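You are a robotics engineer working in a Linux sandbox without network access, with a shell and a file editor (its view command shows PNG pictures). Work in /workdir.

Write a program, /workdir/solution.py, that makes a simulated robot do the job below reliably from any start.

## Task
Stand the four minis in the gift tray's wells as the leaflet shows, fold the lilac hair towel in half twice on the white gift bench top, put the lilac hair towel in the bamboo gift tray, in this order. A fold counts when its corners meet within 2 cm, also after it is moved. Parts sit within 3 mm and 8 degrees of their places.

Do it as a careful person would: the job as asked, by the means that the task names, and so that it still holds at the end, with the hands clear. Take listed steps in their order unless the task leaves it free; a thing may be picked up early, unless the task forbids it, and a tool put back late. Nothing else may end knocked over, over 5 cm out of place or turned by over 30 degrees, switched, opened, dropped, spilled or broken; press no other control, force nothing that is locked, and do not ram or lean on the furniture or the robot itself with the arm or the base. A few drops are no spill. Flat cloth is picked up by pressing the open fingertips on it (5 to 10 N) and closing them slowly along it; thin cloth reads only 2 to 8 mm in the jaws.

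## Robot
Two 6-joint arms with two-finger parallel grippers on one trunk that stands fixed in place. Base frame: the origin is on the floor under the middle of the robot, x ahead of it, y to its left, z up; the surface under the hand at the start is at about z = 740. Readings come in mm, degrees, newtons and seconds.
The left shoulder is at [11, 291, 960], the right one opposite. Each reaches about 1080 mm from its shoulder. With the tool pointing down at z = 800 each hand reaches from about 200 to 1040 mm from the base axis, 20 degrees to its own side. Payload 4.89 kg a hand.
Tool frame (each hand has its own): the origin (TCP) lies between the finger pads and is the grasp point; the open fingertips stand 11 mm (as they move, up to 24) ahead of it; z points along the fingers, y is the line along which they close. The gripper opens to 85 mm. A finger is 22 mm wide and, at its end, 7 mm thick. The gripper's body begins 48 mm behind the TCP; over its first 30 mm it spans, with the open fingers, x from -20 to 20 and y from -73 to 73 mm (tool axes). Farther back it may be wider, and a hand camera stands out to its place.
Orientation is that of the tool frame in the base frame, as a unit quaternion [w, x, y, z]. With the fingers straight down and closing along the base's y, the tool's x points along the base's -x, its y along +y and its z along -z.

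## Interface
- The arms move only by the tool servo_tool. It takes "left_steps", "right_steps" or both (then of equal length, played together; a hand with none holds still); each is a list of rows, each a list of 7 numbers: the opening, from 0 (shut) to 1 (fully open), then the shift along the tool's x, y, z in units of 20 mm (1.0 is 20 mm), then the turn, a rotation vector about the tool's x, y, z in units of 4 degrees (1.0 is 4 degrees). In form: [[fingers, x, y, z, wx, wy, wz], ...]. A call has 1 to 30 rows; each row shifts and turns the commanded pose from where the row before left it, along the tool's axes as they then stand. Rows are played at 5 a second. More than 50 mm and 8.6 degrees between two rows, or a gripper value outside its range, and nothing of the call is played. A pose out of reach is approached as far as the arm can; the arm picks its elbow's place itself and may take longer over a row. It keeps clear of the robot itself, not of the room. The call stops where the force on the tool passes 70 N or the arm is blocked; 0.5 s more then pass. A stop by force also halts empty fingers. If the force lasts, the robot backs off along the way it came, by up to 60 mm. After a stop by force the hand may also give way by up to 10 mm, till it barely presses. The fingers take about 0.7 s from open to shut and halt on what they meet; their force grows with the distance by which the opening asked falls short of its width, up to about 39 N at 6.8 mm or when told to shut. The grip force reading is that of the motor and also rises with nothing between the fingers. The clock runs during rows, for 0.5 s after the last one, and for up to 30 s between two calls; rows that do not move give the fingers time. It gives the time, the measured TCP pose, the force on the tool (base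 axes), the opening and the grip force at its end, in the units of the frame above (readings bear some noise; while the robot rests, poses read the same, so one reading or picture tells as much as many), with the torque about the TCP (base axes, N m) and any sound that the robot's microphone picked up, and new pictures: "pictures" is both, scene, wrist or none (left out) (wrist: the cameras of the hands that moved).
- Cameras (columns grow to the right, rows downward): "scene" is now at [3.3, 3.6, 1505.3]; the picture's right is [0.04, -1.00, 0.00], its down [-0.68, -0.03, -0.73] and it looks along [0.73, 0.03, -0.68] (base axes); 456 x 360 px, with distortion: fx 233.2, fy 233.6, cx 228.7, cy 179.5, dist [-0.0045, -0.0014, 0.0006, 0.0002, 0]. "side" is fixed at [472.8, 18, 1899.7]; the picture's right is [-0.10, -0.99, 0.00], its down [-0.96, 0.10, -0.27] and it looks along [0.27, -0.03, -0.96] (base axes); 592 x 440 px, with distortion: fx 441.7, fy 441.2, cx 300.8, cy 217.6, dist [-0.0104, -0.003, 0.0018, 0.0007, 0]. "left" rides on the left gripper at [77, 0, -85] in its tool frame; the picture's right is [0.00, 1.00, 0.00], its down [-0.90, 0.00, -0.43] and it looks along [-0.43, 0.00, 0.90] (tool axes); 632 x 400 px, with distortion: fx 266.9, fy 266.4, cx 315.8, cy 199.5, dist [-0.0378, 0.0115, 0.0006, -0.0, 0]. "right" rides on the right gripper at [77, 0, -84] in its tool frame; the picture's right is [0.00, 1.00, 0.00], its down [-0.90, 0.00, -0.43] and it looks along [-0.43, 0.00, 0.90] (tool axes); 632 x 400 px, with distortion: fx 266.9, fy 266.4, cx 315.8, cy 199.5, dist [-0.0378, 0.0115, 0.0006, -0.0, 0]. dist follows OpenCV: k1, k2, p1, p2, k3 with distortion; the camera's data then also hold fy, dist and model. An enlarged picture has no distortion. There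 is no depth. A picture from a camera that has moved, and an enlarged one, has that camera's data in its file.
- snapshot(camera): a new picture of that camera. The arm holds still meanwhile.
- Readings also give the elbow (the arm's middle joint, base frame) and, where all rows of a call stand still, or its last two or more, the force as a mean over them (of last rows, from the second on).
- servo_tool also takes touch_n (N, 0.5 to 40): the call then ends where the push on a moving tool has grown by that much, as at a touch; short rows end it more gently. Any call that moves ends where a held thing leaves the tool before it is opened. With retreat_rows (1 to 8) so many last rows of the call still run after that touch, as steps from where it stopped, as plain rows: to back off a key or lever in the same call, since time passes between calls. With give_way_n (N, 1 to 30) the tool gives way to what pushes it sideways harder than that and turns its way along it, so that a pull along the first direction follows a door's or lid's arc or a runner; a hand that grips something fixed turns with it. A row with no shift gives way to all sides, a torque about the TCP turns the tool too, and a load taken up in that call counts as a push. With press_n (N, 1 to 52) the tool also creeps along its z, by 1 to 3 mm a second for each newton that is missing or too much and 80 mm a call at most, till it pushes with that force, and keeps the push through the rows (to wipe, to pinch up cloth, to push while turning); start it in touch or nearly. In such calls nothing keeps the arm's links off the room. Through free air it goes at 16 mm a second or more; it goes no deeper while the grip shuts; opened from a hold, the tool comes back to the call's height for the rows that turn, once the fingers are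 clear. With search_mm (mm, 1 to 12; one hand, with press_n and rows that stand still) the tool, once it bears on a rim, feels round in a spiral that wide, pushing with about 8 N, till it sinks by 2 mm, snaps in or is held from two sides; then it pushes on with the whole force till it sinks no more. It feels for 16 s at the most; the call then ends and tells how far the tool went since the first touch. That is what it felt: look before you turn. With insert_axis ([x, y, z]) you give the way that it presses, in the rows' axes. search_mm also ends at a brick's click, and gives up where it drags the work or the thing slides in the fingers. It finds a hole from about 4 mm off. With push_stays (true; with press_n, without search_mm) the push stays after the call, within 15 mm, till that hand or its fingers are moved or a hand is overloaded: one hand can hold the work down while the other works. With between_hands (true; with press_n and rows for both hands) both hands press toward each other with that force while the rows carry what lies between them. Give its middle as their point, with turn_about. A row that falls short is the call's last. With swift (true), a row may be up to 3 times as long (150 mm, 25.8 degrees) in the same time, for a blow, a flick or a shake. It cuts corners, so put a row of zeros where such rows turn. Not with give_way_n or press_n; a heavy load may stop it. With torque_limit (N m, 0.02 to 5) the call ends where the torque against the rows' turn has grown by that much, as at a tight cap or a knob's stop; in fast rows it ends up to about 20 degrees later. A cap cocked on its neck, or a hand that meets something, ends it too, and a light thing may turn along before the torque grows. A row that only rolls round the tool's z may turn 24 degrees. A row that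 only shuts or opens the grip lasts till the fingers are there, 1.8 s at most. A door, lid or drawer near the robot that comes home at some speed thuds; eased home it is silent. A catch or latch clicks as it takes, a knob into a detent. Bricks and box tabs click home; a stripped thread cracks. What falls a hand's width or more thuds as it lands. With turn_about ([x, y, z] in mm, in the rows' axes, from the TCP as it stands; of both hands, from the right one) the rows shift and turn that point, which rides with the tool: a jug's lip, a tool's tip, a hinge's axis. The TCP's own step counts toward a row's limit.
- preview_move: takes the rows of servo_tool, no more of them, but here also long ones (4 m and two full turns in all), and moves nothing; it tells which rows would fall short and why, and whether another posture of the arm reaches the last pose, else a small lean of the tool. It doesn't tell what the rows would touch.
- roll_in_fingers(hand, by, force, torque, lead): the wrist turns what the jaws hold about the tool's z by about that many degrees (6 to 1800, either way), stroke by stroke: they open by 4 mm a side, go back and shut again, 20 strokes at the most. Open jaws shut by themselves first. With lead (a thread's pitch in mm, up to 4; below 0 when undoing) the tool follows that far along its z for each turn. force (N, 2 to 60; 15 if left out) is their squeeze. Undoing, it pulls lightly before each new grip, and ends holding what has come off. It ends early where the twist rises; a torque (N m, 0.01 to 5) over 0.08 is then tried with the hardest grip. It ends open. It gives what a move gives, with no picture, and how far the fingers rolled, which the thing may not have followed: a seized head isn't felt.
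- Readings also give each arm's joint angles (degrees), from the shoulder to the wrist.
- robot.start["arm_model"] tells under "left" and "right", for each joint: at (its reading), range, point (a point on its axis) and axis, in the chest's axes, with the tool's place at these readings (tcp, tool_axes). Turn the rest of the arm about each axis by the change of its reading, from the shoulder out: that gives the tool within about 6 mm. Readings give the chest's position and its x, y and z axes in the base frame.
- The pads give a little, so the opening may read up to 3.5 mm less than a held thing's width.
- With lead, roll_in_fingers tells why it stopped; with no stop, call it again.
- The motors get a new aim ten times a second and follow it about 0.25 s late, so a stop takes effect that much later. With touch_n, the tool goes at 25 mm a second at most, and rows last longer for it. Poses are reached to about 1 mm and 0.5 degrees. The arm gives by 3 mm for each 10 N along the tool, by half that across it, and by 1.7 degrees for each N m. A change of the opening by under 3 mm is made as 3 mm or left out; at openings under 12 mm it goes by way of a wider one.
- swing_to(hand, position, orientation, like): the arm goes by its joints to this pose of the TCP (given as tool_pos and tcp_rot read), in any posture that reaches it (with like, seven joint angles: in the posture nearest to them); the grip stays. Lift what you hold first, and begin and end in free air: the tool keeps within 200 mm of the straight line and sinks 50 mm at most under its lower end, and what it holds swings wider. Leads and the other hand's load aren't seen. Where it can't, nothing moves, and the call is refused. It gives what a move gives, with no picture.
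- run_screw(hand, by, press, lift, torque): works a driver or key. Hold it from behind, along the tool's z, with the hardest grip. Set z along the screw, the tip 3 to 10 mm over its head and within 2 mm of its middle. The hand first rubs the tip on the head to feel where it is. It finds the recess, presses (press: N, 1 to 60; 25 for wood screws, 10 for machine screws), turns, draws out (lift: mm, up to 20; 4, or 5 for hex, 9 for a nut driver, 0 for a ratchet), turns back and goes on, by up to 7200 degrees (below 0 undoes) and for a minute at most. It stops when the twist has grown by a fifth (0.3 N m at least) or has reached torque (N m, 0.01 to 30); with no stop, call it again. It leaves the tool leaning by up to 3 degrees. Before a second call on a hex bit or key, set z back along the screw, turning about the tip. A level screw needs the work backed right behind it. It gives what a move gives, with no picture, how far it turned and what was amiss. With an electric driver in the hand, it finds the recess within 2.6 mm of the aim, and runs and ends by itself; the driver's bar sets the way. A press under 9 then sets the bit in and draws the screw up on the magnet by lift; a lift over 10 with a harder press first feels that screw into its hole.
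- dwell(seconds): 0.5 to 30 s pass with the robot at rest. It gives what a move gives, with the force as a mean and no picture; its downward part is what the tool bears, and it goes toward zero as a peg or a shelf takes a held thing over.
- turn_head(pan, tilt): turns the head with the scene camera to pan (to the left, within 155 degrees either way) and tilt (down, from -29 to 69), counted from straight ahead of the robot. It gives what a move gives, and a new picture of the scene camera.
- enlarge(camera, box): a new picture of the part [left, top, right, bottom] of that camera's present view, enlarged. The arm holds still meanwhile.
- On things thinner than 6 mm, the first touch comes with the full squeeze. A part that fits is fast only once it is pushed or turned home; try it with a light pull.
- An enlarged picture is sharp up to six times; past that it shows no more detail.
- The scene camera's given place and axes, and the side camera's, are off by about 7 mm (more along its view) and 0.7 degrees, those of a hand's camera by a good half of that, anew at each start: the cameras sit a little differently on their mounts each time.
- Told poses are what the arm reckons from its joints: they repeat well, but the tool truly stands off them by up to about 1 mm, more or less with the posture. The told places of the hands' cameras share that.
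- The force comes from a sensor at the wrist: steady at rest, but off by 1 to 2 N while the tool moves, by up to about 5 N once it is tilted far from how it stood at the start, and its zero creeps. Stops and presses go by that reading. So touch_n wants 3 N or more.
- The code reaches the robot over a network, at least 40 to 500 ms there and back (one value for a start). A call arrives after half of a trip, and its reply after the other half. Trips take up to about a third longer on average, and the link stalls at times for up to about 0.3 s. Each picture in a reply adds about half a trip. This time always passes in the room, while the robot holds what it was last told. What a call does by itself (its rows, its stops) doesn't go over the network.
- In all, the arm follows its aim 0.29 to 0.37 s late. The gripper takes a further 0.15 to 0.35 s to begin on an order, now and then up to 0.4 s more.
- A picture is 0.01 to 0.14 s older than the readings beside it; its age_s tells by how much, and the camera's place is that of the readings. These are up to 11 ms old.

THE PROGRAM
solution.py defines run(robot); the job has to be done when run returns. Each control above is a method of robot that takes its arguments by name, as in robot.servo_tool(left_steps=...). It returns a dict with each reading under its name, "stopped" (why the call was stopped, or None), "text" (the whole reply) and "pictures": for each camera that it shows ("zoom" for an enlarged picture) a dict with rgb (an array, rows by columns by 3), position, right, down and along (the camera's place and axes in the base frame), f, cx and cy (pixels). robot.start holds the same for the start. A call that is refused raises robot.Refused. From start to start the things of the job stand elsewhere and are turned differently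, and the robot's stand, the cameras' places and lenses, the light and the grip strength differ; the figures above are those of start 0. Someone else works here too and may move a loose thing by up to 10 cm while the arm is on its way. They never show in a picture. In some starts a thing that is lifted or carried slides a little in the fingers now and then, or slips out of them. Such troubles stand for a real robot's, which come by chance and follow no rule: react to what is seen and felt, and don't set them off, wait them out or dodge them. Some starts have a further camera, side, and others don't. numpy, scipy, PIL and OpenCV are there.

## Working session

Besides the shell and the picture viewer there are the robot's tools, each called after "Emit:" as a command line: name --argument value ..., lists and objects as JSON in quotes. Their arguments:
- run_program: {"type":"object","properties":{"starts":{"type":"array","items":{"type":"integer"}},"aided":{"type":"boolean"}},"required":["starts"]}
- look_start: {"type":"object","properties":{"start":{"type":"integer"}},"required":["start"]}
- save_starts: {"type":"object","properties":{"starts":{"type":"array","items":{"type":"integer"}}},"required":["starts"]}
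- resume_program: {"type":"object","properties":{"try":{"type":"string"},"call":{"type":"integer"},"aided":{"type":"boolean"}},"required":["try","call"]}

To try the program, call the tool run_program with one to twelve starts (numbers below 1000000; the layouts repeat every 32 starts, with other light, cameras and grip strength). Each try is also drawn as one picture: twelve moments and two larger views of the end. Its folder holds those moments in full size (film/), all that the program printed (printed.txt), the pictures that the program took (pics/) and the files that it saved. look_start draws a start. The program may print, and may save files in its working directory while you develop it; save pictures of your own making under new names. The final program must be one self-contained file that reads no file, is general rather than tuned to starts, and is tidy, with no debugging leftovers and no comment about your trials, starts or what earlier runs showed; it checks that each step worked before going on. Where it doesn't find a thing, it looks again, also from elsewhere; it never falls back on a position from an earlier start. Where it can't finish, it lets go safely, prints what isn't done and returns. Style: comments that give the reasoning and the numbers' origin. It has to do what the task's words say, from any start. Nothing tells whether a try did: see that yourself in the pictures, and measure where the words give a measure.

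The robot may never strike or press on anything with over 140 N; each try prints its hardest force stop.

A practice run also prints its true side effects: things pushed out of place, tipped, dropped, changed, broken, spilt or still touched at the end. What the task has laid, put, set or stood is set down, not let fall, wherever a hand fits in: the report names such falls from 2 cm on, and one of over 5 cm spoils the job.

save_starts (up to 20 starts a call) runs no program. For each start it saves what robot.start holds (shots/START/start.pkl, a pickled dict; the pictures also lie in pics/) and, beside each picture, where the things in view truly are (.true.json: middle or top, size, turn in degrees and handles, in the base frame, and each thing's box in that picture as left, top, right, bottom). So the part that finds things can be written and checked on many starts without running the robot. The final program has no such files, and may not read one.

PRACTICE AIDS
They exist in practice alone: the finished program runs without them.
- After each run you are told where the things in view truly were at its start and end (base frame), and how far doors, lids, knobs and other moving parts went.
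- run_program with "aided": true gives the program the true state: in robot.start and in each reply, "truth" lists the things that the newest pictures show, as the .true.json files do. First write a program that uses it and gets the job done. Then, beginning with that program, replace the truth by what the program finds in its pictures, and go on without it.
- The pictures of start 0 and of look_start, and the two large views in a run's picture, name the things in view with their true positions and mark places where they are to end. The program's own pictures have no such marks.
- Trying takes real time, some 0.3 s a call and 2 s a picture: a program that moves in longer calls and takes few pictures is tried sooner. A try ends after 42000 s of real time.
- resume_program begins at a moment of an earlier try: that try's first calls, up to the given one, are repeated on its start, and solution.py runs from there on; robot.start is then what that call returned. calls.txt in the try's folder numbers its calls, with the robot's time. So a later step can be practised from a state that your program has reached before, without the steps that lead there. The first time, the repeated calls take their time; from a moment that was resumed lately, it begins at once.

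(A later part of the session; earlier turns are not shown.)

```bash
cd /workdir && python3 -c "
import pickle, json
s=pickle.load(open('shots/0/start.pkl','rb'))
for k,v in s.items():
    if k=='pictures':
        for c,p in v.items(): print(c,{kk:(vv if kk!='rgb' else vv.shape) for kk,vv in p.items()})
    else: print(k,v)
for i in range(20):
    s=pickle.load(open(f'shots/{i}/start.pkl','rb'))
    print('---',i, s['left_tool_pos'], s['right_tool_pos'], list(s['pictures']))
    seen={}
    for c in s['pictures']:
        for t in json.load(open(f'shots/{i}/pics/000_{c}.true.json'))['things']:
            t.pop('box',None)
            seen[(t['name'],'top' in t)]=t
    for t in seen.values(): print('  ',t)
"
```

```text
stopped None
text t: 0.0
left_tool_pos: [552.8, 91.2, 1029.5]
left_tcp_rot: [-0.001, -0.001, 1.0, 0.001]
left_contact_force: [0.0, 0.0, 0.0]
left_ft_torque: [0.0, 0.0, 0.0]
left_width: 85.3
left_finger_force: 0.0
left_joint angles: [20.7, 13.5, 0.0, 91.5, 104.9, 90.0, 20.8]
left_elbow: [150.1, 379.1, 1373.0]
right_tool_pos: [604.6, -365.3, 992.5]
right_tcp_rot: [0.0, -0.001, 1.0, 0.0]
right_contact_force: [0.0, 0.0, 0.0]
right_ft_torque: [0.0, 0.0, 0.0]
right_width: 85.3
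right_finger_force: 0.0
right_joint angles: [-8.5, 9.0, 0.0, 102.7, 111.7, 90.0, -8.5]
right_elbow: [127.0, -422.7, 1380.2]
chest position: [0.2, -0.2, 960.1]
chest axes: [[1.0, 0.0, 0.0], [0.0, 1.0, 0.0], [0.0, 0.0, 1.0]]
head pan, tilt: [2.3, 43.2]
t 0.0
left_tool_pos [552.8, 91.2, 1029.5]
left_tcp_rot [-0.001, -0.001, 1.0, 0.001]
left_contact_force [0.0, 0.0, 0.0]
left_ft_torque [0.0, 0.0, 0.0]
left_width 85.3
left_finger_force 0.0
left_joint angles [20.7, 13.5, 0.0, 91.5, 104.9, 90.0, 20.8]
left_elbow [150.1, 379.1, 1373.0]
right_tool_pos [604.6, -365.3, 992.5]
right_tcp_rot [0.0, -0.001, 1.0, 0.0]
right_contact_force [0.0, 0.0, 0.0]
right_ft_torque [0.0, 0.0, 0.0]
right_width 85.3
right_finger_force 0.0
right_joint angles [-8.5, 9.0, 0.0, 102.7, 111.7, 90.0, -8.5]
right_elbow [127.0, -422.7, 1380.2]
chest position [0.2, -0.2, 960.1]
chest axes [[1.0, 0.0, 0.0], [0.0, 1.0, 0.0], [0.0, 0.0, 1.0]]
head pan, tilt [2.3, 43.2]
scene {'position': array([   3.3,    3.6, 1505.3]), 'right': array([ 0.0403, -0.9992,  0.    ]), 'down': array([-0.6839, -0.0276, -0.729 ]), 'along': array([ 0.7284,  0.0294, -0.6845]), 'f': 233.2, 'cx': 228.7, 'cy': 179.5, 'fy': 233.6, 'dist': array([-0.0045, -0.0014,  0.0006,  0.0002,  0.    ]), 'model': 'radial', 'age_s': 0.044, 'rgb': (360, 456, 3)}
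right {'position': array([ 527.7, -365.5, 1077.7]), 'right': array([-0.0019,  1.    , -0.0013]), 'down': array([0.9026, 0.0023, 0.4305]), 'along': array([ 4.305e-01, -2.000e-04, -9.026e-01]), 'f': 266.9, 'cx': 315.8, 'cy': 199.5, 'fy': 266.4, 'dist': array([-0.0378,  0.0115,  0.0006, -0.    ,  0.    ]), 'model': 'radial', 'age_s': 0.017, 'rgb': (400, 632, 3)}
left {'position': array([ 476.2,   90.8, 1114.2]), 'right': array([-3.4e-03,  1.0e+00,  8.0e-04]), 'down': array([0.9036, 0.0027, 0.4284]), 'along': array([ 0.4284,  0.0022, -0.9036]), 'f': 266.9, 'cx': 315.8, 'cy': 199.5, 'fy': 266.4, 'dist': array([-0.0378,  0.0115,  0.0006, -0.    ,  0.    ]), 'model': 'radial', 'age_s': 0.021, 'rgb': (400, 632, 3)}
side {'position': array([ 472.8,   18. , 1899.7]), 'right': array([-0.1033, -0.9947,  0.    ]), 'down': array([-0.9577,  0.0995, -0.27  ]), 'along': array([ 0.2686, -0.0279, -0.9629]), 'f': 441.7, 'cx': 300.8, 'cy': 217.6, 'fy': 441.2, 'dist': array([-0.0104, -0.003 ,  0.0018,  0.0007,  0.    ]), 'model': 'radial', 'age_s': 0.044, 'rgb': (440, 592, 3)}
arm_model {'left': {'at': [20.67, 13.47, 0.0, 91.52, 104.88, 90.04, 20.82], 'range': [[-170.0, 170.0], [-95.0, 112.0], [0.0, 0.0], [2.0, 164.0], [-66.0, 273.0], [-170.0, 170.0], [-175.0, 175.0]], 'point': [[60.0, 420.0, 0.0], [11.3, 290.9, 0.0], [11.3, 290.9, 0.0], [150.1, 378.5, 413.3], [504.4, 244.8, 311.9], [459.6, 126.0, 311.9], [553.0, 90.9, 211.7]], 'axis': [[0.0, 0.0, -1.0], [0.353, 0.9356, 0.0], [0.0, 0.0, 0.0], [0.353, 0.9356, 0.0], [-0.353, -0.9356, 0.0], [0.9356, -0.353, -0.002], [0.0016, -0.0014, 1.0]], 'slides': [False, False, False, False, False, False, False], 'tcp': [552.8, 91.1, 69.7], 'tool_axes': [[-1.0, -0.0026, 0.0016], [-0.0026, 1.0, 0.0014], [-0.0016, 0.0014, -1.0]]}, 'right': {'at': [-8.46, 8.98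, 0.0, 102.73, 111.74, 90.01, -8.53], 'range': [[-170.0, 170.0], [-95.0, 112.0], [0.0, 0.0], [2.0, 164.0], [-66.0, 273.0], [-170.0, 170.0], [-175.0, 175.0]], 'point': [[60.0, -420.0, 0.0], [80.3, -283.5, 0.0], [80.3, -283.5, 0.0], [126.7, -422.8, 419.8], [486.9, -476.4, 274.7], [505.6, -350.8, 274.7], [604.5, -365.5, 174.8]], 'axis': [[0.0, 0.0, 1.0], [0.1471, 0.9891, 0.0], [0.0, 0.0, 0.0], [0.1471, 0.9891, 0.0], [-0.1471, -0.9891, 0.0], [-0.9891, 0.1471, -0.0005], [0.0005, -0.0003, -1.0]], 'slides': [False, False, False, False, False, False, False], 'tcp': [604.6, -365.6, 32.7], 'tool_axes': [[-1.0, -0.0012, -0.0004], [-0.0012, 1.0, -0.0003], [0.0005, -0.0003, -1.0]]}}
--- 0 [552.8, 91.2, 1029.5] [604.6, -365.3, 992.5] ['scene', 'right', 'left', 'side']
   {'name': 'bamboo gift tray', 'centre': [812.0, -181.0, 756.0], 'size': [270.0, 270.0, 32.0], 'yaw': -92.0, 'tilt': 0, 'foot_top_z': [740.0, 772.0]}
   {'name': 'green mini shampoo bottle', 'centre': [849.0, -475.0, 784.0], 'size': [34.0, 34.0, 89.0], 'yaw': -121.0, 'tilt': 0, 'foot_top_z': [740.0, 829.0]}
   {'name': 'orange mini conditioner bottle', 'centre': [667.0, -407.0, 784.0], 'size': [34.0, 34.0, 89.0], 'yaw': -168.0, 'tilt': 0, 'foot_top_z': [740.0, 829.0]}
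   {'name': 'brown mini hair oil bottle', 'centre': [861.0, -395.0, 774.0], 'size': [26.0, 26.0, 69.0], 'yaw': 31.0, 'tilt': 0, 'foot_top_z': [740.0, 809.0]}
   {'name': 'pink mini hair mask jar', 'centre': [740.0, -463.0, 763.0], 'size': [48.0, 48.0, 46.0], 'yaw': -19.0, 'tilt': 0, 'foot_top_z': [740.0, 786.0]}
   {'name': 'lilac hair towel', 'centre': [841.0, 268.0, 743.0], 'corners': [[899.0, 12.0, 743.0], [1058.0, 420.0, 743.0], [779.0, 526.0, 745.0], [627.0, 117.0, 743.0]], 'top_z': 752.0, 'own_corners': [[627.0, 117.0, 743.0], [899.0, 12.0, 743.0], [1058.0, 420.0, 743.0], [779.0, 526.0, 745.0]], 'lies_open': 0.99}
   {'name': 'white gift bench top', 'top': [910.0, 50.0, 740.0], 'size': [1280.0, 600.0], 'yaw': -90.0}
   {'name': 'bamboo gift tray', 'top': [813.0, -149.0, 746.0], 'size': [193.0, 256.0], 'yaw': -92.0}
--- 1 [531.0, 178.8, 1006.0] [545.1, -330.4, 1081.6] ['scene', 'right', 'left', 'side']
   {'name': 'bamboo gift tray', 'centre': [819.0, -138.0, 756.0], 'size': [270.0, 270.0, 32.0], 'yaw': -100.0, 'tilt': 0, 'foot_top_z': [740.0, 772.0]}
   {'name': 'green mini shampoo bottle', 'centre': [895.0, -450.0, 784.0], 'size': [34.0, 34.0, 89.0], 'yaw': -22.0, 'tilt': 0, 'foot_top_z': [740.0, 829.0]}
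   {'name': 'orange mini conditioner bottle', 'centre': [778.0, -382.0, 784.0], 'size': [34.0, 34.0, 89.0], 'yaw': -43.0, 'tilt': 0, 'foot_top_z': [740.0, 829.0]}
   {'name': 'brown mini hair oil bottle', 'centre': [698.0, -345.0, 774.0], 'size': [26.0, 26.0, 69.0], 'yaw': -51.0, 'tilt': 0, 'foot_top_z': [740.0, 809.0]}
   {'name': 'pink mini hair mask jar', 'centre': [945.0, -358.0, 763.0], 'size': [48.0, 48.0, 46.0], 'yaw': -112.0, 'tilt': 0, 'foot_top_z': [740.0, 786.0]}
   {'name': 'lilac hair towel', 'centre': [838.0, 326.0, 743.0], 'corners': [[947.0, 87.0, 743.0], [1020.0, 519.0, 743.0], [726.0, 566.0, 745.0], [659.0, 135.0, 743.0]], 'top_z': 752.0, 'own_corners': [[659.0, 135.0, 743.0], [947.0, 87.0, 743.0], [1020.0, 519.0, 743.0], [726.0, 566.0, 745.0]], 'lies_open': 0.99}
   {'name': 'white gift bench top', 'top': [910.0, 100.0, 740.0], 'size': [1280.0, 600.0], 'yaw': -90.0}
   {'name': 'bamboo gift tray', 'top': [825.0, -107.0, 746.0], 'size': [193.0, 256.0], 'yaw': -100.0}
--- 2 [560.5, -6.0, 1009.6] [320.4, -716.9, 1059.0] ['scene', 'right', 'left', 'side']
   {'name': 'bamboo gift tray', 'centre': [880.0, -323.0, 756.0], 'size': [270.0, 270.0, 32.0], 'yaw': -179.0, 'tilt': 0, 'foot_top_z': [740.0, 772.0]}
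   {'name': 'green mini shampoo bottle', 'centre': [825.0, -618.0, 784.0], 'size': [34.0, 34.0, 89.0], 'yaw': 72.0, 'tilt': 0, 'foot_top_z': [740.0, 829.0]}
   {'name': 'orange mini conditioner bottle', 'centre': [753.0, -571.0, 784.0], 'size': [34.0, 34.0, 89.0], 'yaw': -126.0, 'tilt': 0, 'foot_top_z': [740.0, 829.0]}
   {'name': 'brown mini hair oil bottle', 'centre': [934.0, -572.0, 774.0], 'size': [26.0, 26.0, 69.0], 'yaw': 178.0, 'tilt': 0, 'foot_top_z': [740.0, 809.0]}
   {'name': 'pink mini hair mask jar', 'centre': [859.0, -541.0, 763.0], 'size': [48.0, 48.0, 46.0], 'yaw': 100.0, 'tilt': 0, 'foot_top_z': [740.0, 786.0]}
   {'name': 'lilac hair towel', 'centre': [880.0, 70.0, 743.0], 'corners': [[985.0, -171.0, 743.0], [1065.0, 260.0, 743.0], [771.0, 312.0, 745.0], [698.0, -118.0, 743.0]], 'top_z': 752.0, 'own_corners': [[698.0, -118.0, 743.0], [985.0, -171.0, 743.0], [1065.0, 260.0, 743.0], [771.0, 312.0, 745.0]], 'lies_open': 0.99}
   {'name': 'white gift bench top', 'top': [960.0, -100.0, 740.0], 'size': [1280.0, 600.0], 'yaw': -90.0}
   {'name': 'bamboo gift tray', 'top': [912.0, -323.0, 746.0], 'size': [193.0, 256.0], 'yaw': -179.0}
--- 3 [603.3, 63.1, 1002.0] [495.6, -467.9, 1085.3] ['scene', 'right', 'left', 'side']
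   {'name': 'bamboo gift tray', 'centre': [816.0, -276.0, 756.0], 'size': [270.0, 270.0, 32.0], 'yaw': -86.0, 'tilt': 0, 'foot_top_z': [740.0, 772.0]}
   {'name': 'green mini shampoo bottle', 'centre': [774.0, -493.0, 784.0], 'size': [34.0, 34.0, 89.0], 'yaw': -26.0, 'tilt': 0, 'foot_top_z': [740.0, 829.0]}
   {'name': 'orange mini conditioner bottle', 'centre': [872.0, -587.0, 784.0], 'size': [34.0, 34.0, 89.0], 'yaw': -4.0, 'tilt': 0, 'foot_top_z': [740.0, 829.0]}
   {'name': 'brown mini hair oil bottle', 'centre': [883.0, -478.0, 774.0], 'size': [26.0, 26.0, 69.0], 'yaw': 36.0, 'tilt': 0, 'foot_top_z': [740.0, 809.0]}
   {'name': 'pink mini hair mask jar', 'centre': [687.0, -556.0, 763.0], 'size': [48.0, 48.0, 46.0], 'yaw': 136.0, 'tilt': 0, 'foot_top_z': [740.0, 786.0]}
   {'name': 'lilac hair towel', 'centre': [873.0, 162.0, 743.0], 'corners': [[760.0, -74.0, 743.0], [1049.0, -33.0, 743.0], [988.0, 401.0, 743.0], [693.0, 357.0, 745.0]], 'top_z': 752.0, 'own_corners': [[760.0, -74.0, 743.0], [1049.0, -33.0, 743.0], [988.0, 401.0, 743.0], [693.0, 357.0, 745.0]], 'lies_open': 0.99}
   {'name': 'white gift bench top', 'top': [910.0, -50.0, 740.0], 'size': [1280.0, 600.0], 'yaw': -90.0}
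   {'name': 'bamboo gift tray', 'top': [814.0, -245.0, 746.0], 'size': [193.0, 256.0], 'yaw': -86.0}
--- 4 [602.9, 170.2, 1043.7] [568.1, -432.3, 1068.8] ['scene', 'right', 'left', 'side']
   {'name': 'bamboo gift tray', 'centre': [802.0, -175.0, 756.0], 'size': [270.0, 270.0, 32.0], 'yaw': -89.0, 'tilt': 0, 'foot_top_z': [740.0, 772.0]}
   {'name': 'green mini shampoo bottle', 'centre': [720.0, -432.0, 784.0], 'size': [34.0, 34.0, 89.0], 'yaw': 107.0, 'tilt': 0, 'foot_top_z': [740.0, 829.0]}
   {'name': 'orange mini conditioner bottle', 'centre': [626.0, -440.0, 784.0], 'size': [34.0, 34.0, 89.0], 'yaw': 168.0, 'tilt': 0, 'foot_top_z': [740.0, 829.0]}
   {'name': 'brown mini hair oil bottle', 'centre': [633.0, -258.0, 774.0], 'size': [26.0, 26.0, 69.0], 'yaw': 172.0, 'tilt': 0, 'foot_top_z': [740.0, 809.0]}
   {'name': 'pink mini hair mask jar', 'centre': [884.0, -466.0, 763.0], 'size': [48.0, 48.0, 46.0], 'yaw': 173.0, 'tilt': 0, 'foot_top_z': [740.0, 786.0]}
   {'name': 'lilac hair towel', 'centre': [859.0, 282.0, 743.0], 'corners': [[979.0, 48.0, 743.0], [1032.0, 483.0, 743.0], [735.0, 516.0, 745.0], [689.0, 83.0, 743.0]], 'top_z': 752.0, 'own_corners': [[689.0, 83.0, 743.0], [979.0, 48.0, 743.0], [1032.0, 483.0, 743.0], [735.0, 516.0, 745.0]], 'lies_open': 0.99}
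   {'name': 'white gift bench top', 'top': [910.0, 100.0, 740.0], 'size': [1280.0, 600.0], 'yaw': -90.0}
   {'name': 'bamboo gift tray', 'top': [801.0, -144.0, 746.0], 'size': [193.0, 256.0], 'yaw': -89.0}
--- 5 [555.1, 77.4, 1007.5] [508.8, -405.2, 1059.2] ['scene', 'right', 'left', 'side']
   {'name': 'bamboo gift tray', 'centre': [779.0, -293.0, 756.0], 'size': [270.0, 270.0, 32.0], 'yaw': -90.0, 'tilt': 0, 'foot_top_z': [740.0, 772.0]}
   {'name': 'green mini shampoo bottle', 'centre': [864.0, -547.0, 784.0], 'size': [34.0, 34.0, 89.0], 'yaw': -151.0, 'tilt': 0, 'foot_top_z': [740.0, 829.0]}
   {'name': 'orange mini conditioner bottle', 'centre': [713.0, -571.0, 784.0], 'size': [34.0, 34.0, 89.0], 'yaw': 143.0, 'tilt': 0, 'foot_top_z': [740.0, 829.0]}
   {'name': 'brown mini hair oil bottle', 'centre': [818.0, -492.0, 774.0], 'size': [26.0, 26.0, 69.0], 'yaw': 11.0, 'tilt': 0, 'foot_top_z': [740.0, 809.0]}
   {'name': 'pink mini hair mask jar', 'centre': [946.0, -507.0, 763.0], 'size': [48.0, 48.0, 46.0], 'yaw': 19.0, 'tilt': 0, 'foot_top_z': [740.0, 786.0]}
   {'name': 'lilac hair towel', 'centre': [845.0, 141.0, 743.0], 'corners': [[941.0, -104.0, 743.0], [1038.0, 324.0, 743.0], [746.0, 387.0, 745.0], [656.0, -40.0, 743.0]], 'top_z': 752.0, 'own_corners': [[656.0, -40.0, 743.0], [941.0, -104.0, 743.0], [1038.0, 324.0, 743.0], [746.0, 387.0, 745.0]], 'lies_open': 0.99}
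   {'name': 'white gift bench top', 'top': [910.0, -50.0, 740.0], 'size': [1280.0, 600.0], 'yaw': -90.0}
   {'name': 'bamboo gift tray', 'top': [780.0, -261.0, 746.0], 'size': [193.0, 256.0], 'yaw': -90.0}
--- 6 [610.9, 206.8, 1017.4] [614.0, -478.5, 1062.1] ['scene', 'right', 'left', 'side']
   {'name': 'bamboo gift tray', 'centre': [821.0, -181.0, 756.0], 'size': [270.0, 270.0, 32.0], 'yaw': -93.0, 'tilt': 0, 'foot_top_z': [740.0, 772.0]}
   {'name': 'green mini shampoo bottle', 'centre': [623.0, -282.0, 784.0], 'size': [34.0, 34.0, 89.0], 'yaw': -3.0, 'tilt': 0, 'foot_top_z': [740.0, 829.0]}
   {'name': 'orange mini conditioner bottle', 'centre': [775.0, -387.0, 784.0], 'size': [34.0, 34.0, 89.0], 'yaw': 29.0, 'tilt': 0, 'foot_top_z': [740.0, 829.0]}
   {'name': 'brown mini hair oil bottle', 'centre': [871.0, -417.0, 774.0], 'size': [26.0, 26.0, 69.0], 'yaw': 125.0, 'tilt': 0, 'foot_top_z': [740.0, 809.0]}
   {'name': 'pink mini hair mask jar', 'centre': [678.0, -471.0, 763.0], 'size': [48.0, 48.0, 46.0], 'yaw': -115.0, 'tilt': 0, 'foot_top_z': [740.0, 786.0]}
   {'name': 'lilac hair towel', 'centre': [856.0, 314.0, 743.0], 'corners': [[947.0, 67.0, 743.0], [1052.0, 493.0, 743.0], [761.0, 561.0, 745.0], [664.0, 136.0, 743.0]], 'top_z': 752.0, 'own_corners': [[664.0, 136.0, 743.0], [947.0, 67.0, 743.0], [1052.0, 493.0, 743.0], [761.0, 561.0, 745.0]], 'lies_open': 0.99}
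   {'name': 'white gift bench top', 'top': [910.0, 100.0, 740.0], 'size': [1280.0, 600.0], 'yaw': -90.0}
   {'name': 'bamboo gift tray', 'top': [823.0, -150.0, 746.0], 'size': [193.0, 256.0], 'yaw': -93.0}
--- 7 [665.5, 178.0, 1027.2] [513.5, -411.6, 993.5] ['scene', 'right', 'left', 'side']
   {'name': 'bamboo gift tray', 'centre': [790.0, -183.0, 756.0], 'size': [270.0, 270.0, 32.0], 'yaw': -91.0, 'tilt': 0, 'foot_top_z': [740.0, 772.0]}
   {'name': 'green mini shampoo bottle', 'centre': [658.0, -434.0, 784.0], 'size': [34.0, 34.0, 89.0], 'yaw': 149.0, 'tilt': 0, 'foot_top_z': [740.0, 829.0]}
   {'name': 'orange mini conditioner bottle', 'centre': [906.0, -366.0, 784.0], 'size': [34.0, 34.0, 89.0], 'yaw': 152.0, 'tilt': 0, 'foot_top_z': [740.0, 829.0]}
   {'name': 'brown mini hair oil bottle', 'centre': [955.0, -451.0, 774.0], 'size': [26.0, 26.0, 69.0], 'yaw': 136.0, 'tilt': 0, 'foot_top_z': [740.0, 809.0]}
   {'name': 'pink mini hair mask jar', 'centre': [885.0, -470.0, 763.0], 'size': [48.0, 48.0, 46.0], 'yaw': 60.0, 'tilt': 0, 'foot_top_z': [740.0, 786.0]}
   {'name': 'lilac hair towel', 'centre': [810.0, 273.0, 743.0], 'corners': [[914.0, 31.0, 743.0], [996.0, 462.0, 743.0], [702.0, 515.0, 745.0], [627.0, 86.0, 743.0]], 'top_z': 752.0, 'own_corners': [[627.0, 86.0, 743.0], [914.0, 31.0, 743.0], [996.0, 462.0, 743.0], [702.0, 515.0, 745.0]], 'lies_open': 0.99}
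< truncated lines 117-131 >
... 'foot_top_z': [740.0, 829.0]}
   {'name': 'brown mini hair oil bottle', 'centre': [850.0, -450.0, 774.0], 'size': [26.0, 26.0, 69.0], 'yaw': 77.0, 'tilt': 0, 'foot_top_z': [740.0, 809.0]}
   {'name': 'pink mini hair mask jar', 'centre': [926.0, -436.0, 763.0], 'size': [48.0, 48.0, 46.0], 'yaw': -16.0, 'tilt': 0, 'foot_top_z': [740.0, 786.0]}
   {'name': 'lilac hair towel', 'centre': [880.0, 218.0, 743.0], 'corners': [[777.0, -23.0, 743.0], [1064.0, 30.0, 743.0], [986.0, 461.0, 743.0], [692.0, 405.0, 745.0]], 'top_z': 752.0, 'own_corners': [[777.0, -23.0, 743.0], [1064.0, 30.0, 743.0], [986.0, 461.0, 743.0], [692.0, 405.0, 745.0]], 'lies_open': 0.99}
   {'name': 'white gift bench top', 'top': [910.0, 0.0, 740.0], 'size': [1280.0, 600.0], 'yaw': -90.0}
   {'name': 'bamboo gift tray', 'top': [837.0, -218.0, 746.0], 'size': [193.0, 256.0], 'yaw': -89.0}
--- 10 [650.4, 250.1, 1060.0] [594.6, -291.4, 989.2] ['scene', 'right', 'left', 'side']
   {'name': 'bamboo gift tray', 'centre': [815.0, -135.0, 756.0], 'size': [270.0, 270.0, 32.0], 'yaw': -90.0, 'tilt': 0, 'foot_top_z': [740.0, 772.0]}
   {'name': 'green mini shampoo bottle', 'centre': [685.0, -410.0, 784.0], 'size': [34.0, 34.0, 89.0], 'yaw': 115.0, 'tilt': 0, 'foot_top_z': [740.0, 829.0]}
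   {'name': 'orange mini conditioner bottle', 'centre': [626.0, -191.0, 784.0], 'size': [34.0, 34.0, 89.0], 'yaw': 29.0, 'tilt': 0, 'foot_top_z': [740.0, 829.0]}
   {'name': 'brown mini hair oil bottle', 'centre': [814.0, -320.0, 774.0], 'size': [26.0, 26.0, 69.0], 'yaw': -54.0, 'tilt': 0, 'foot_top_z': [740.0, 809.0]}
   {'name': 'pink mini hair mask jar', 'centre': [793.0, -389.0, 763.0], 'size': [48.0, 48.0, 46.0], 'yaw': 145.0, 'tilt': 0, 'foot_top_z': [740.0, 786.0]}
   {'name': 'lilac hair towel', 'centre': [849.0, 292.0, 743.0], 'corners': [[928.0, 41.0, 743.0], [1053.0, 461.0, 743.0], [766.0, 544.0, 745.0], [648.0, 124.0, 743.0]], 'top_z': 752.0, 'own_corners': [[648.0, 124.0, 743.0], [928.0, 41.0, 743.0], [1053.0, 461.0, 743.0], [766.0, 544.0, 745.0]], 'lies_open': 0.99}
   {'name': 'white gift bench top', 'top': [910.0, 100.0, 740.0], 'size': [1280.0, 600.0], 'yaw': -90.0}
   {'name': 'bamboo gift tray', 'top': [815.0, -104.0, 746.0], 'size': [193.0, 256.0], 'yaw': -90.0}
--- 11 [548.1, 116.1, 995.7] [580.5, -524.4, 1085.2] ['scene', 'right', 'left', 'side']
   {'name': 'bamboo gift tray', 'centre': [826.0, -246.0, 756.0], 'size': [270.0, 270.0, 32.0], 'yaw': -92.0, 'tilt': 0, 'foot_top_z': [740.0, 772.0]}
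   {'name': 'green mini shampoo bottle', 'centre': [771.0, -533.0, 784.0], 'size': [34.0, 34.0, 89.0], 'yaw': -178.0, 'tilt': 0, 'foot_top_z': [740.0, 829.0]}
   {'name': 'orange mini conditioner bottle', 'centre': [762.0, -428.0, 784.0], 'size': [34.0, 34.0, 89.0], 'yaw': 160.0, 'tilt': 0, 'foot_top_z': [740.0, 829.0]}
   {'name': 'brown mini hair oil bottle', 'centre': [647.0, -385.0, 774.0], 'size': [26.0, 26.0, 69.0], 'yaw': -66.0, 'tilt': 0, 'foot_top_z': [740.0, 809.0]}
   {'name': 'pink mini hair mask jar', 'centre': [853.0, -501.0, 763.0], 'size': [48.0, 48.0, 46.0], 'yaw': -60.0, 'tilt': 0, 'foot_top_z': [740.0, 786.0]}
   {'name': 'lilac hair towel', 'centre': [871.0, 233.0, 743.0], 'corners': [[985.0, -5.0, 743.0], [1050.0, 429.0, 743.0], [754.0, 470.0, 745.0], [696.0, 38.0, 743.0]], 'top_z': 752.0, 'own_corners': [[696.0, 38.0, 743.0], [985.0, -5.0, 743.0], [1050.0, 429.0, 743.0], [754.0, 470.0, 745.0]], 'lies_open': 0.99}
   {'name': 'white gift bench top', 'top': [910.0, 0.0, 740.0], 'size': [1280.0, 600.0], 'yaw': -90.0}
   {'name': 'bamboo gift tray', 'top': [828.0, -215.0, 746.0], 'size': [193.0, 256.0], 'yaw': -92.0}
--- 12 [546.4, 124.9, 1017.4] [605.6, -334.6, 1057.2] ['scene', 'right', 'left', 'side']
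   {'name': 'bamboo gift tray', 'centre': [791.0, -143.0, 756.0], 'size': [270.0, 270.0, 32.0], 'yaw': -101.0, 'tilt': 0, 'foot_top_z': [740.0, 772.0]}
   {'name': 'green mini shampoo bottle', 'centre': [845.0, -381.0, 784.0], 'size': [34.0, 34.0, 89.0], 'yaw': -161.0, 'tilt': 0, 'foot_top_z': [740.0, 829.0]}
   {'name': 'orange mini conditioner bottle', 'centre': [686.0, -399.0, 784.0], 'size': [34.0, 34.0, 89.0], 'yaw': -29.0, 'tilt': 0, 'foot_top_z': [740.0, 829.0]}
   {'name': 'brown mini hair oil bottle', 'centre': [978.0, -437.0, 774.0], 'size': [26.0, 26.0, 69.0], 'yaw': -35.0, 'tilt': 0, 'foot_top_z': [740.0, 809.0]}
   {'name': 'pink mini hair mask jar', 'centre': [765.0, -415.0, 763.0], 'size': [48.0, 48.0, 46.0], 'yaw': -54.0, 'tilt': 0, 'foot_top_z': [740.0, 786.0]}
   {'name': 'lilac hair towel', 'centre': [848.0, 332.0, 743.0], 'corners': [[913.0, 77.0, 743.0], [1061.0, 490.0, 743.0], [779.0, 588.0, 745.0], [638.0, 175.0, 743.0]], 'top_z': 752.0, 'own_corners': [[638.0, 175.0, 743.0], [913.0, 77.0, 743.0], [1061.0, 490.0, 743.0], [779.0, 588.0, 745.0]], 'lies_open': 0.99}
   {'name': 'white gift bench top', 'top': [910.0, 100.0, 740.0], 'size': [1280.0, 600.0], 'yaw': -90.0}
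   {'name': 'bamboo gift tray', 'top': [797.0, -112.0, 746.0], 'size': [193.0, 256.0], 'yaw': -101.0}
--- 13 [607.2, 147.0, 1079.8] [658.8, -452.2, 1036.5] ['scene', 'right', 'left', 'side']
   {'name': 'bamboo gift tray', 'centre': [771.0, -119.0, 756.0], 'size': [270.0, 270.0, 32.0], 'yaw': -95.0, 'tilt': 0, 'foot_top_z': [740.0, 772.0]}
   {'name': 'green mini shampoo bottle', 'centre': [834.0, -462.0, 784.0], 'size': [34.0, 34.0, 89.0], 'yaw': -9.0, 'tilt': 0, 'foot_top_z': [740.0, 829.0]}
   {'name': 'orange mini conditioner bottle', 'centre': [899.0, -328.0, 784.0], 'size': [34.0, 34.0, 89.0], 'yaw': 165.0, 'tilt': 0, 'foot_top_z': [740.0, 829.0]}
   {'name': 'brown mini hair oil bottle', 'centre': [704.0, -365.0, 774.0], 'size': [26.0, 26.0, 69.0], 'yaw': 76.0, 'tilt': 0, 'foot_top_z': [740.0, 809.0]}
   {'name': 'pink mini hair mask jar', 'centre': [830.0, -371.0, 763.0], 'size': [48.0, 48.0, 46.0], 'yaw': 115.0, 'tilt': 0, 'foot_top_z': [740.0, 786.0]}
   {'name': 'lilac hair towel', 'centre': [890.0, 277.0, 743.0], 'corners': [[995.0, 35.0, 743.0], [1076.0, 466.0, 743.0], [782.0, 519.0, 745.0], [708.0, 89.0, 743.0]], 'top_z': 752.0, 'own_corners': [[708.0, 89.0, 743.0], [995.0, 35.0, 743.0], [1076.0, 466.0, 743.0], [782.0, 519.0, 745.0]], 'lies_open': 0.99}
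   {'name': 'white gift bench top', 'top': [910.0, 100.0, 740.0], 'size': [1280.0, 600.0], 'yaw': -90.0}
   {'name': 'bamboo gift tray', 'top': [773.0, -87.0, 746.0], 'size': [193.0, 256.0], 'yaw': -95.0}
--- 14 [538.4, 158.2, 1028.7] [660.6, -462.6, 1014.7] ['scene', 'right', 'left', 'side']
   {'name': 'bamboo gift tray', 'centre': [788.0, -114.0, 756.0], 'size': [270.0, 270.0, 32.0], 'yaw': -89.0, 'tilt': 0, 'foot_top_z': [740.0, 772.0]}
   {'name': 'green mini shampoo bottle', 'centre': [852.0, -365.0, 784.0], 'size': [34.0, 34.0, 89.0], 'yaw': 55.0, 'tilt': 0, 'foot_top_z': [740.0, 829.0]}
   {'name': 'orange mini conditioner bottle', 'centre': [786.0, -411.0, 784.0], 'size': [34.0, 34.0, 89.0], 'yaw': -116.0, 'tilt': 0, 'foot_top_z': [740.0, 829.0]}
   {'name': 'brown mini hair oil bottle', 'centre': [741.0, -324.0, 774.0], 'size': [26.0, 26.0, 69.0], 'yaw': 116.0, 'tilt': 0, 'foot_top_z': [740.0, 809.0]}
   {'name': 'pink mini hair mask jar', 'centre': [673.0, -324.0, 763.0], 'size': [48.0, 48.0, 46.0], 'yaw': -108.0, 'tilt': 0, 'foot_top_z': [740.0, 786.0]}
   {'name': 'lilac hair towel', 'centre': [842.0, 342.0, 743.0], 'corners': [[948.0, 101.0, 743.0], [1027.0, 532.0, 743.0], [732.0, 583.0, 745.0], [661.0, 153.0, 743.0]], 'top_z': 752.0, 'own_corners': [[661.0, 153.0, 743.0], [948.0, 101.0, 743.0], [1027.0, 532.0, 743.0], [732.0, 583.0, 745.0]], 'lies_open': 0.99}
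   {'name': 'white gift bench top', 'top': [910.0, 100.0, 740.0], 'size': [1280.0, 600.0], 'yaw': -90.0}
   {'name': 'bamboo gift tray', 'top': [787.0, -82.0, 746.0], 'size': [193.0, 256.0], 'yaw': -89.0}
--- 15 [552.2, 95.3, 1048.9] [628.0, -342.0, 1080.5] ['scene', 'right', 'left', 'side']
   {'name': 'bamboo gift tray', 'centre': [794.0, -172.0, 756.0], 'size': [270.0, 270.0, 32.0], 'yaw': -90.0, 'tilt': 0, 'foot_top_z': [740.0, 772.0]}
   {'name': 'green mini shampoo bottle', 'centre': [747.0, -354.0, 784.0], 'size': [34.0, 34.0, 89.0], 'yaw': 7.0, 'tilt': 0, 'foot_top_z': [740.0, 829.0]}
   {'name': 'orange mini conditioner bottle', 'centre': [649.0, -422.0, 784.0], 'size': [34.0, 34.0, 89.0], 'yaw': -8.0, 'tilt': 0, 'foot_top_z': [740.0, 829.0]}
   {'name': 'brown mini hair oil bottle', 'centre': [774.0, -452.0, 774.0], 'size': [26.0, 26.0, 69.0], 'yaw': 40.0, 'tilt': 0, 'foot_top_z': [740.0, 809.0]}
   {'name': 'pink mini hair mask jar', 'centre': [859.0, -369.0, 763.0], 'size': [48.0, 48.0, 46.0], 'yaw': 94.0, 'tilt': 0, 'foot_top_z': [740.0, 786.0]}
   {'name': 'lilac hair towel', 'centre': [875.0, 264.0, 743.0], 'corners': [[1008.0, 37.0, 743.0], [1037.0, 474.0, 743.0], [739.0, 491.0, 745.0], [716.0, 55.0, 743.0]], 'top_z': 752.0, 'own_corners': [[716.0, 55.0, 743.0], [1008.0, 37.0, 743.0], [1037.0, 474.0, 743.0], [739.0, 491.0, 745.0]], 'lies_open': 0.99}
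   {'name': 'white gift bench top', 'top': [910.0, 50.0, 740.0], 'size': [1280.0, 600.0], 'yaw': -90.0}
   {'name': 'bamboo gift tray', 'top': [794.0, -140.0, 746.0], 'size': [193.0, 256.0], 'yaw': -90.0}
--- 16 [552.7, 93.6, 1079.0] [577.2, -431.3, 1017.0] ['scene', 'right', 'left', 'side']
   {'name': 'bamboo gift tray', 'centre': [809.0, -225.0, 756.0], 'size': [270.0, 270.0, 32.0], 'yaw': 90.0, 'tilt': 0, 'foot_top_z': [740.0, 772.0]}
   {'name': 'green mini shampoo bottle', 'centre': [828.0, -513.0, 784.0], 'size': [34.0, 34.0, 89.0], 'yaw': -34.0, 'tilt': 0, 'foot_top_z': [740.0, 829.0]}
   {'name': 'orange mini conditioner bottle', 'centre': [693.0, -501.0, 784.0], 'size': [34.0, 34.0, 89.0], 'yaw': 90.0, 'tilt': 0, 'foot_top_z': [740.0, 829.0]}
   {'name': 'brown mini hair oil bottle', 'centre': [957.0, -425.0, 774.0], 'size': [26.0, 26.0, 69.0], 'yaw': 5.0, 'tilt': 0, 'foot_top_z': [740.0, 809.0]}
   {'name': 'pink mini hair mask jar', 'centre': [814.0, -429.0, 763.0], 'size': [48.0, 48.0, 46.0], 'yaw': 78.0, 'tilt': 0, 'foot_top_z': [740.0, 786.0]}
   {'name': 'lilac hair towel', 'centre': [859.0, 237.0, 743.0], 'corners': [[978.0, 3.0, 743.0], [1033.0, 438.0, 743.0], [736.0, 472.0, 745.0], [689.0, 38.0, 743.0]], 'top_z': 752.0, 'own_corners': [[689.0, 38.0, 743.0], [978.0, 3.0, 743.0], [1033.0, 438.0, 743.0], [736.0, 472.0, 745.0]], 'lies_open': 0.99}
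   {'name': 'white gift bench top', 'top': [960.0, 0.0, 740.0], 'size': [1280.0, 600.0], 'yaw': -90.0}
   {'name': 'bamboo gift tray', 'top': [809.0, -257.0, 746.0], 'size': [193.0, 256.0], 'yaw': 90.0}
--- 17 [613.5, 162.5, 1058.5] [663.6, -355.3, 1077.3] ['scene', 'right', 'left', 'side']
   {'name': 'bamboo gift tray', 'centre': [838.0, -131.0, 756.0], 'size': [270.0, 270.0, 32.0], 'yaw': -94.0, 'tilt': 0, 'foot_top_z': [740.0, 772.0]}
   {'name': 'green mini shampoo bottle', 'centre': [945.0, -368.0, 784.0], 'size': [34.0, 34.0, 89.0], 'yaw': -128.0, 'tilt': 0, 'foot_top_z': [740.0, 829.0]}
   {'name': 'orange mini conditioner bottle', 'centre': [907.0, -446.0, 784.0], 'size': [34.0, 34.0, 89.0], 'yaw': 100.0, 'tilt': 0, 'foot_top_z': [740.0, 829.0]}
   {'name': 'brown mini hair oil bottle', 'centre': [693.0, -397.0, 774.0], 'size': [26.0, 26.0, 69.0], 'yaw': -34.0, 'tilt': 0, 'foot_top_z': [740.0, 809.0]}
   {'name': 'pink mini hair mask jar', 'centre': [851.0, -336.0, 763.0], 'size': [48.0, 48.0, 46.0], 'yaw': 172.0, 'tilt': 0, 'foot_top_z': [740.0, 786.0]}
   {'name': 'lilac hair towel', 'centre': [818.0, 293.0, 743.0], 'corners': [[909.0, 46.0, 743.0], [1014.0, 472.0, 743.0], [723.0, 540.0, 745.0], [626.0, 115.0, 743.0]], 'top_z': 752.0, 'own_corners': [[626.0, 115.0, 743.0], [909.0, 46.0, 743.0], [1014.0, 472.0, 743.0], [723.0, 540.0, 745.0]], 'lies_open': 0.99}
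   {'name': 'white gift bench top', 'top': [910.0, 100.0, 740.0], 'size': [1280.0, 600.0], 'yaw': -90.0}
   {'name': 'bamboo gift tray', 'top': [840.0, -99.0, 746.0], 'size': [193.0, 256.0], 'yaw': -94.0}
--- 18 [646.8, 78.8, 985.5] [600.5, -371.3, 1003.0] ['scene', 'right', 'left', 'side']
   {'name': 'bamboo gift tray', 'centre': [763.0, -226.0, 756.0], 'size': [270.0, 270.0, 32.0], 'yaw': -86.0, 'tilt': 0, 'foot_top_z': [740.0, 772.0]}
   {'name': 'green mini shampoo bottle', 'centre': [747.0, -417.0, 784.0], 'size': [34.0, 34.0, 89.0], 'yaw': -96.0, 'tilt': 0, 'foot_top_z': [740.0, 829.0]}
   {'name': 'orange mini conditioner bottle', 'centre': [823.0, -441.0, 784.0], 'size': [34.0, 34.0, 89.0], 'yaw': -109.0, 'tilt': 0, 'foot_top_z': [740.0, 829.0]}
   {'name': 'brown mini hair oil bottle', 'centre': [947.0, -458.0, 774.0], 'size': [26.0, 26.0, 69.0], 'yaw': 20.0, 'tilt': 0, 'foot_top_z': [740.0, 809.0]}
   {'name': 'pink mini hair mask jar', 'centre': [676.0, -512.0, 763.0], 'size': [48.0, 48.0, 46.0], 'yaw': -119.0, 'tilt': 0, 'foot_top_z': [740.0, 786.0]}
   {'name': 'lilac hair towel', 'centre': [861.0, 212.0, 743.0], 'corners': [[915.0, -45.0, 743.0], [1081.0, 360.0, 743.0], [804.0, 471.0, 745.0], [644.0, 65.0, 743.0]], 'top_z': 752.0, 'own_corners': [[644.0, 65.0, 743.0], [915.0, -45.0, 743.0], [1081.0, 360.0, 743.0], [804.0, 471.0, 745.0]], 'lies_open': 0.99}
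   {'name': 'white gift bench top', 'top': [910.0, 0.0, 740.0], 'size': [1280.0, 600.0], 'yaw': -90.0}
   {'name': 'bamboo gift tray', 'top': [760.0, -195.0, 746.0], 'size': [193.0, 256.0], 'yaw': -86.0}
--- 19 [554.9, 82.5, 1053.2] [561.9, -401.8, 1054.6] ['scene', 'right', 'left', 'side']
   {'name': 'bamboo gift tray', 'centre': [816.0, -275.0, 756.0], 'size': [270.0, 270.0, 32.0], 'yaw': -92.0, 'tilt': 0, 'foot_top_z': [740.0, 772.0]}
   {'name': 'green mini shampoo bottle', 'centre': [920.0, -478.0, 784.0], 'size': [34.0, 34.0, 89.0], 'yaw': -94.0, 'tilt': 0, 'foot_top_z': [740.0, 829.0]}
   {'name': 'orange mini conditioner bottle', 'centre': [836.0, -491.0, 784.0], 'size': [34.0, 34.0, 89.0], 'yaw': -64.0, 'tilt': 0, 'foot_top_z': [740.0, 829.0]}
   {'name': 'brown mini hair oil bottle', 'centre': [782.0, -591.0, 774.0], 'size': [26.0, 26.0, 69.0], 'yaw': 155.0, 'tilt': 0, 'foot_top_z': [740.0, 809.0]}
   {'name': 'pink mini hair mask jar', 'centre': [691.0, -588.0, 763.0], 'size': [48.0, 48.0, 46.0], 'yaw': -82.0, 'tilt': 0, 'foot_top_z': [740.0, 786.0]}
   {'name': 'lilac hair towel', 'centre': [840.0, 191.0, 743.0], 'corners': [[709.0, -35.0, 743.0], [1000.0, -18.0, 743.0], [974.0, 420.0, 743.0], [676.0, 399.0, 745.0]], 'top_z': 752.0, 'own_corners': [[709.0, -35.0, 743.0], [1000.0, -18.0, 743.0], [974.0, 420.0, 743.0], [676.0, 399.0, 745.0]], 'lies_open': 0.99}
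   {'name': 'white gift bench top', 'top': [910.0, -50.0, 740.0], 'size': [1280.0, 600.0], 'yaw': -90.0}
   {'name': 'bamboo gift tray', 'top': [818.0, -244.0, 746.0], 'size': [193.0, 256.0], 'yaw': -92.0}
```

```bash
cd /workdir && mkdir -p tools scratch && cat > tools/montage.py <<'EOF'
import sys, cv2, numpy as np
def montage(files, cols, out, scale=1.0, labels=None):
    ims=[cv2.imread(f) if isinstance(f,str) else f for f in files]
    ims=[cv2.resize(i,None,fx=scale,fy=scale,interpolation=cv2.INTER_AREA if scale<1 else cv2.INTER_CUBIC) if scale!=1 else i for i in ims]
    h=max(i.shape[0] for i in ims); w=max(i.shape[1] for i in ims)
    rows=(len(ims)+cols-1)//cols
    M=np.zeros((rows*h,cols*w,3),np.uint8)
    for k,i in enumerate(ims):
        r,c=divmod(k,cols); M[r*h:r*h+i.shape[0],c*w:c*w+i.shape[1]]=i
        lab=labels[k] if labels else (files[k][-28:] if isinstance(files[k],str) else str(k))
        cv2.putText(M,lab,(c*w+3,r*h+14),cv2.FONT_HERSHEY_SIMPLEX,0.45,(0,255,255),1)
    cv2.imwrite(out,M)
if __name__=='__main__':
    montage(sys.argv[4:],int(sys.argv[2]),sys.argv[1],float(sys.argv[3]))
EOF
python3 tools/montage.py scratch/m.png 4 1 $(for i in 0 1 2 3 4 5 6 7 8 9 10 16; do echo shots/$i/pics/000_scene.png; done)
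python3 -c "
import pickle, json
for i in range(20):
    s=pickle.load(open(f'shots/{i}/start.pkl','rb'))
    seen={}
    for c in s['pictures']:
        for t in json.load(open(f'shots/{i}/pics/000_{c}.true.json'))['things']:
            seen[(t['name'],'top' in t)]=t
    tr=seen[('bamboo gift tray',False)]
    print(i, len(s['pictures']), tr['centre'][:2], tr['yaw'], seen[('white gift bench top',True)]['top'], s['chest position'], s['head pan, tilt'], [ (p['rgb'].shape[:2],p['f']) for p in s['pictures'].values()], len(seen))
"
```

```text
0 4 [812.0, -181.0] -92.0 [910.0, 50.0, 740.0] [0.2, -0.2, 960.1] [2.3, 43.2] [((360, 456), 233.2), ((400, 632), 266.9), ((400, 632), 266.9), ((440, 592), 441.7)] 8
1 4 [819.0, -138.0] -100.0 [910.0, 100.0, 740.0] [0.0, 0.1, 960.2] [5.8, 44.6] [((360, 456), 216.9), ((400, 632), 266.9), ((400, 632), 266.9), ((440, 592), 506.0)] 8
2 4 [880.0, -323.0] -179.0 [960.0, -100.0, 740.0] [-0.1, 0.2, 960.1] [-4.2, 38.2] [((360, 456), 225.9), ((400, 632), 266.9), ((400, 632), 266.9), ((440, 592), 441.3)] 8
3 4 [816.0, -276.0] -86.0 [910.0, -50.0, 740.0] [-0.0, -0.0, 960.1] [-3.1, 45.2] [((360, 456), 213.9), ((400, 632), 266.9), ((400, 632), 266.9), ((440, 592), 445.0)] 8
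4 4 [802.0, -175.0] -89.0 [910.0, 100.0, 740.0] [-0.2, -0.0, 959.9] [5.4, 43.8] [((360, 456), 231.9), ((400, 632), 266.9), ((400, 632), 266.9), ((440, 592), 554.9)] 8
5 4 [779.0, -293.0] -90.0 [910.0, -50.0, 740.0] [-0.0, 0.0, 960.1] [-3.8, 46.0] [((360, 456), 194.6), ((400, 632), 266.9), ((400, 632), 266.9), ((440, 592), 451.3)] 8
6 4 [821.0, -181.0] -93.0 [910.0, 100.0, 740.0] [-0.0, -0.1, 960.0] [4.3, 33.0] [((360, 456), 196.4), ((400, 632), 266.9), ((400, 632), 266.9), ((440, 592), 392.0)] 8
7 4 [790.0, -183.0] -91.0 [910.0, 50.0, 740.0] [-0.0, 0.2, 959.9] [7.1, 36.6] [((360, 456), 175.5), ((400, 632), 266.9), ((400, 632), 266.9), ((440, 592), 449.5)] 8
8 4 [812.0, -158.0] -83.0 [910.0, 100.0, 740.0] [0.1, -0.0, 959.8] [5.7, 43.1] [((360, 456), 207.7), ((400, 632), 266.9), ((400, 632), 266.9), ((440, 592), 382.0)] 8
9 4 [837.0, -249.0] -89.0 [910.0, 0.0, 740.0] [-0.1, 0.2, 960.1] [-0.4, 43.1] [((360, 456), 208.1), ((400, 632), 266.9), ((400, 632), 266.9), ((440, 592), 461.8)] 8
10 4 [815.0, -135.0] -90.0 [910.0, 100.0, 740.0] [-0.0, 0.1, 960.0] [5.5, 42.9] [((360, 456), 189.7), ((400, 632), 266.9), ((400, 632), 266.9), ((440, 592), 429.4)] 8
11 4 [826.0, -246.0] -92.0 [910.0, 0.0, 740.0] [-0.0, 0.0, 960.0] [0.4, 43.8] [((360, 456), 176.1), ((400, 632), 266.9), ((400, 632), 266.9), ((440, 592), 383.7)] 8
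12 4 [791.0, -143.0] -101.0 [910.0, 100.0, 740.0] [0.0, -0.0, 960.1] [6.3, 45.3] [((360, 456), 189.4), ((400, 632), 266.9), ((400, 632), 266.9), ((440, 592), 381.2)] 8
13 4 [771.0, -119.0] -95.0 [910.0, 100.0, 740.0] [-0.2, 0.2, 960.0] [6.0, 44.5] [((360, 456), 183.7), ((400, 632), 266.9), ((400, 632), 266.9), ((440, 592), 452.4)] 8
14 4 [788.0, -114.0] -89.0 [910.0, 100.0, 740.0] [0.1, -0.1, 959.9] [5.0, 44.8] [((360, 456), 199.9), ((400, 632), 266.9), ((400, 632), 266.9), ((440, 592), 436.4)] 8
15 4 [794.0, -172.0] -90.0 [910.0, 50.0, 740.0] [-0.1, -0.0, 959.9] [2.4, 43.8] [((360, 456), 203.1), ((400, 632), 266.9), ((400, 632), 266.9), ((440, 592), 409.1)] 8
16 4 [809.0, -225.0] 90.0 [960.0, 0.0, 740.0] [0.0, 0.0, 959.9] [1.9, 43.0] [((360, 456), 183.3), ((400, 632), 266.9), ((400, 632), 266.9), ((440, 592), 478.9)] 8
17 4 [838.0, -131.0] -94.0 [910.0, 100.0, 740.0] [-0.1, 0.0, 960.0] [6.1, 43.6] [((360, 456), 198.4), ((400, 632), 266.9), ((400, 632), 266.9), ((440, 592), 432.4)] 8
18 4 [763.0, -226.0] -86.0 [910.0, 0.0, 740.0] [-0.2, -0.0, 960.0] [1.4, 45.3] [((360, 456), 175.5), ((400, 632), 266.9), ((400, 632), 266.9), ((440, 592), 388.9)] 8
19 4 [816.0, -275.0] -92.0 [910.0, -50.0, 740.0] [0.1, -0.1, 960.0] [-1.9, 43.3] [((360, 456), 196.0), ((400, 632), 266.9), ((400, 632), 266.9), ((440, 592), 404.3)] 8
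```

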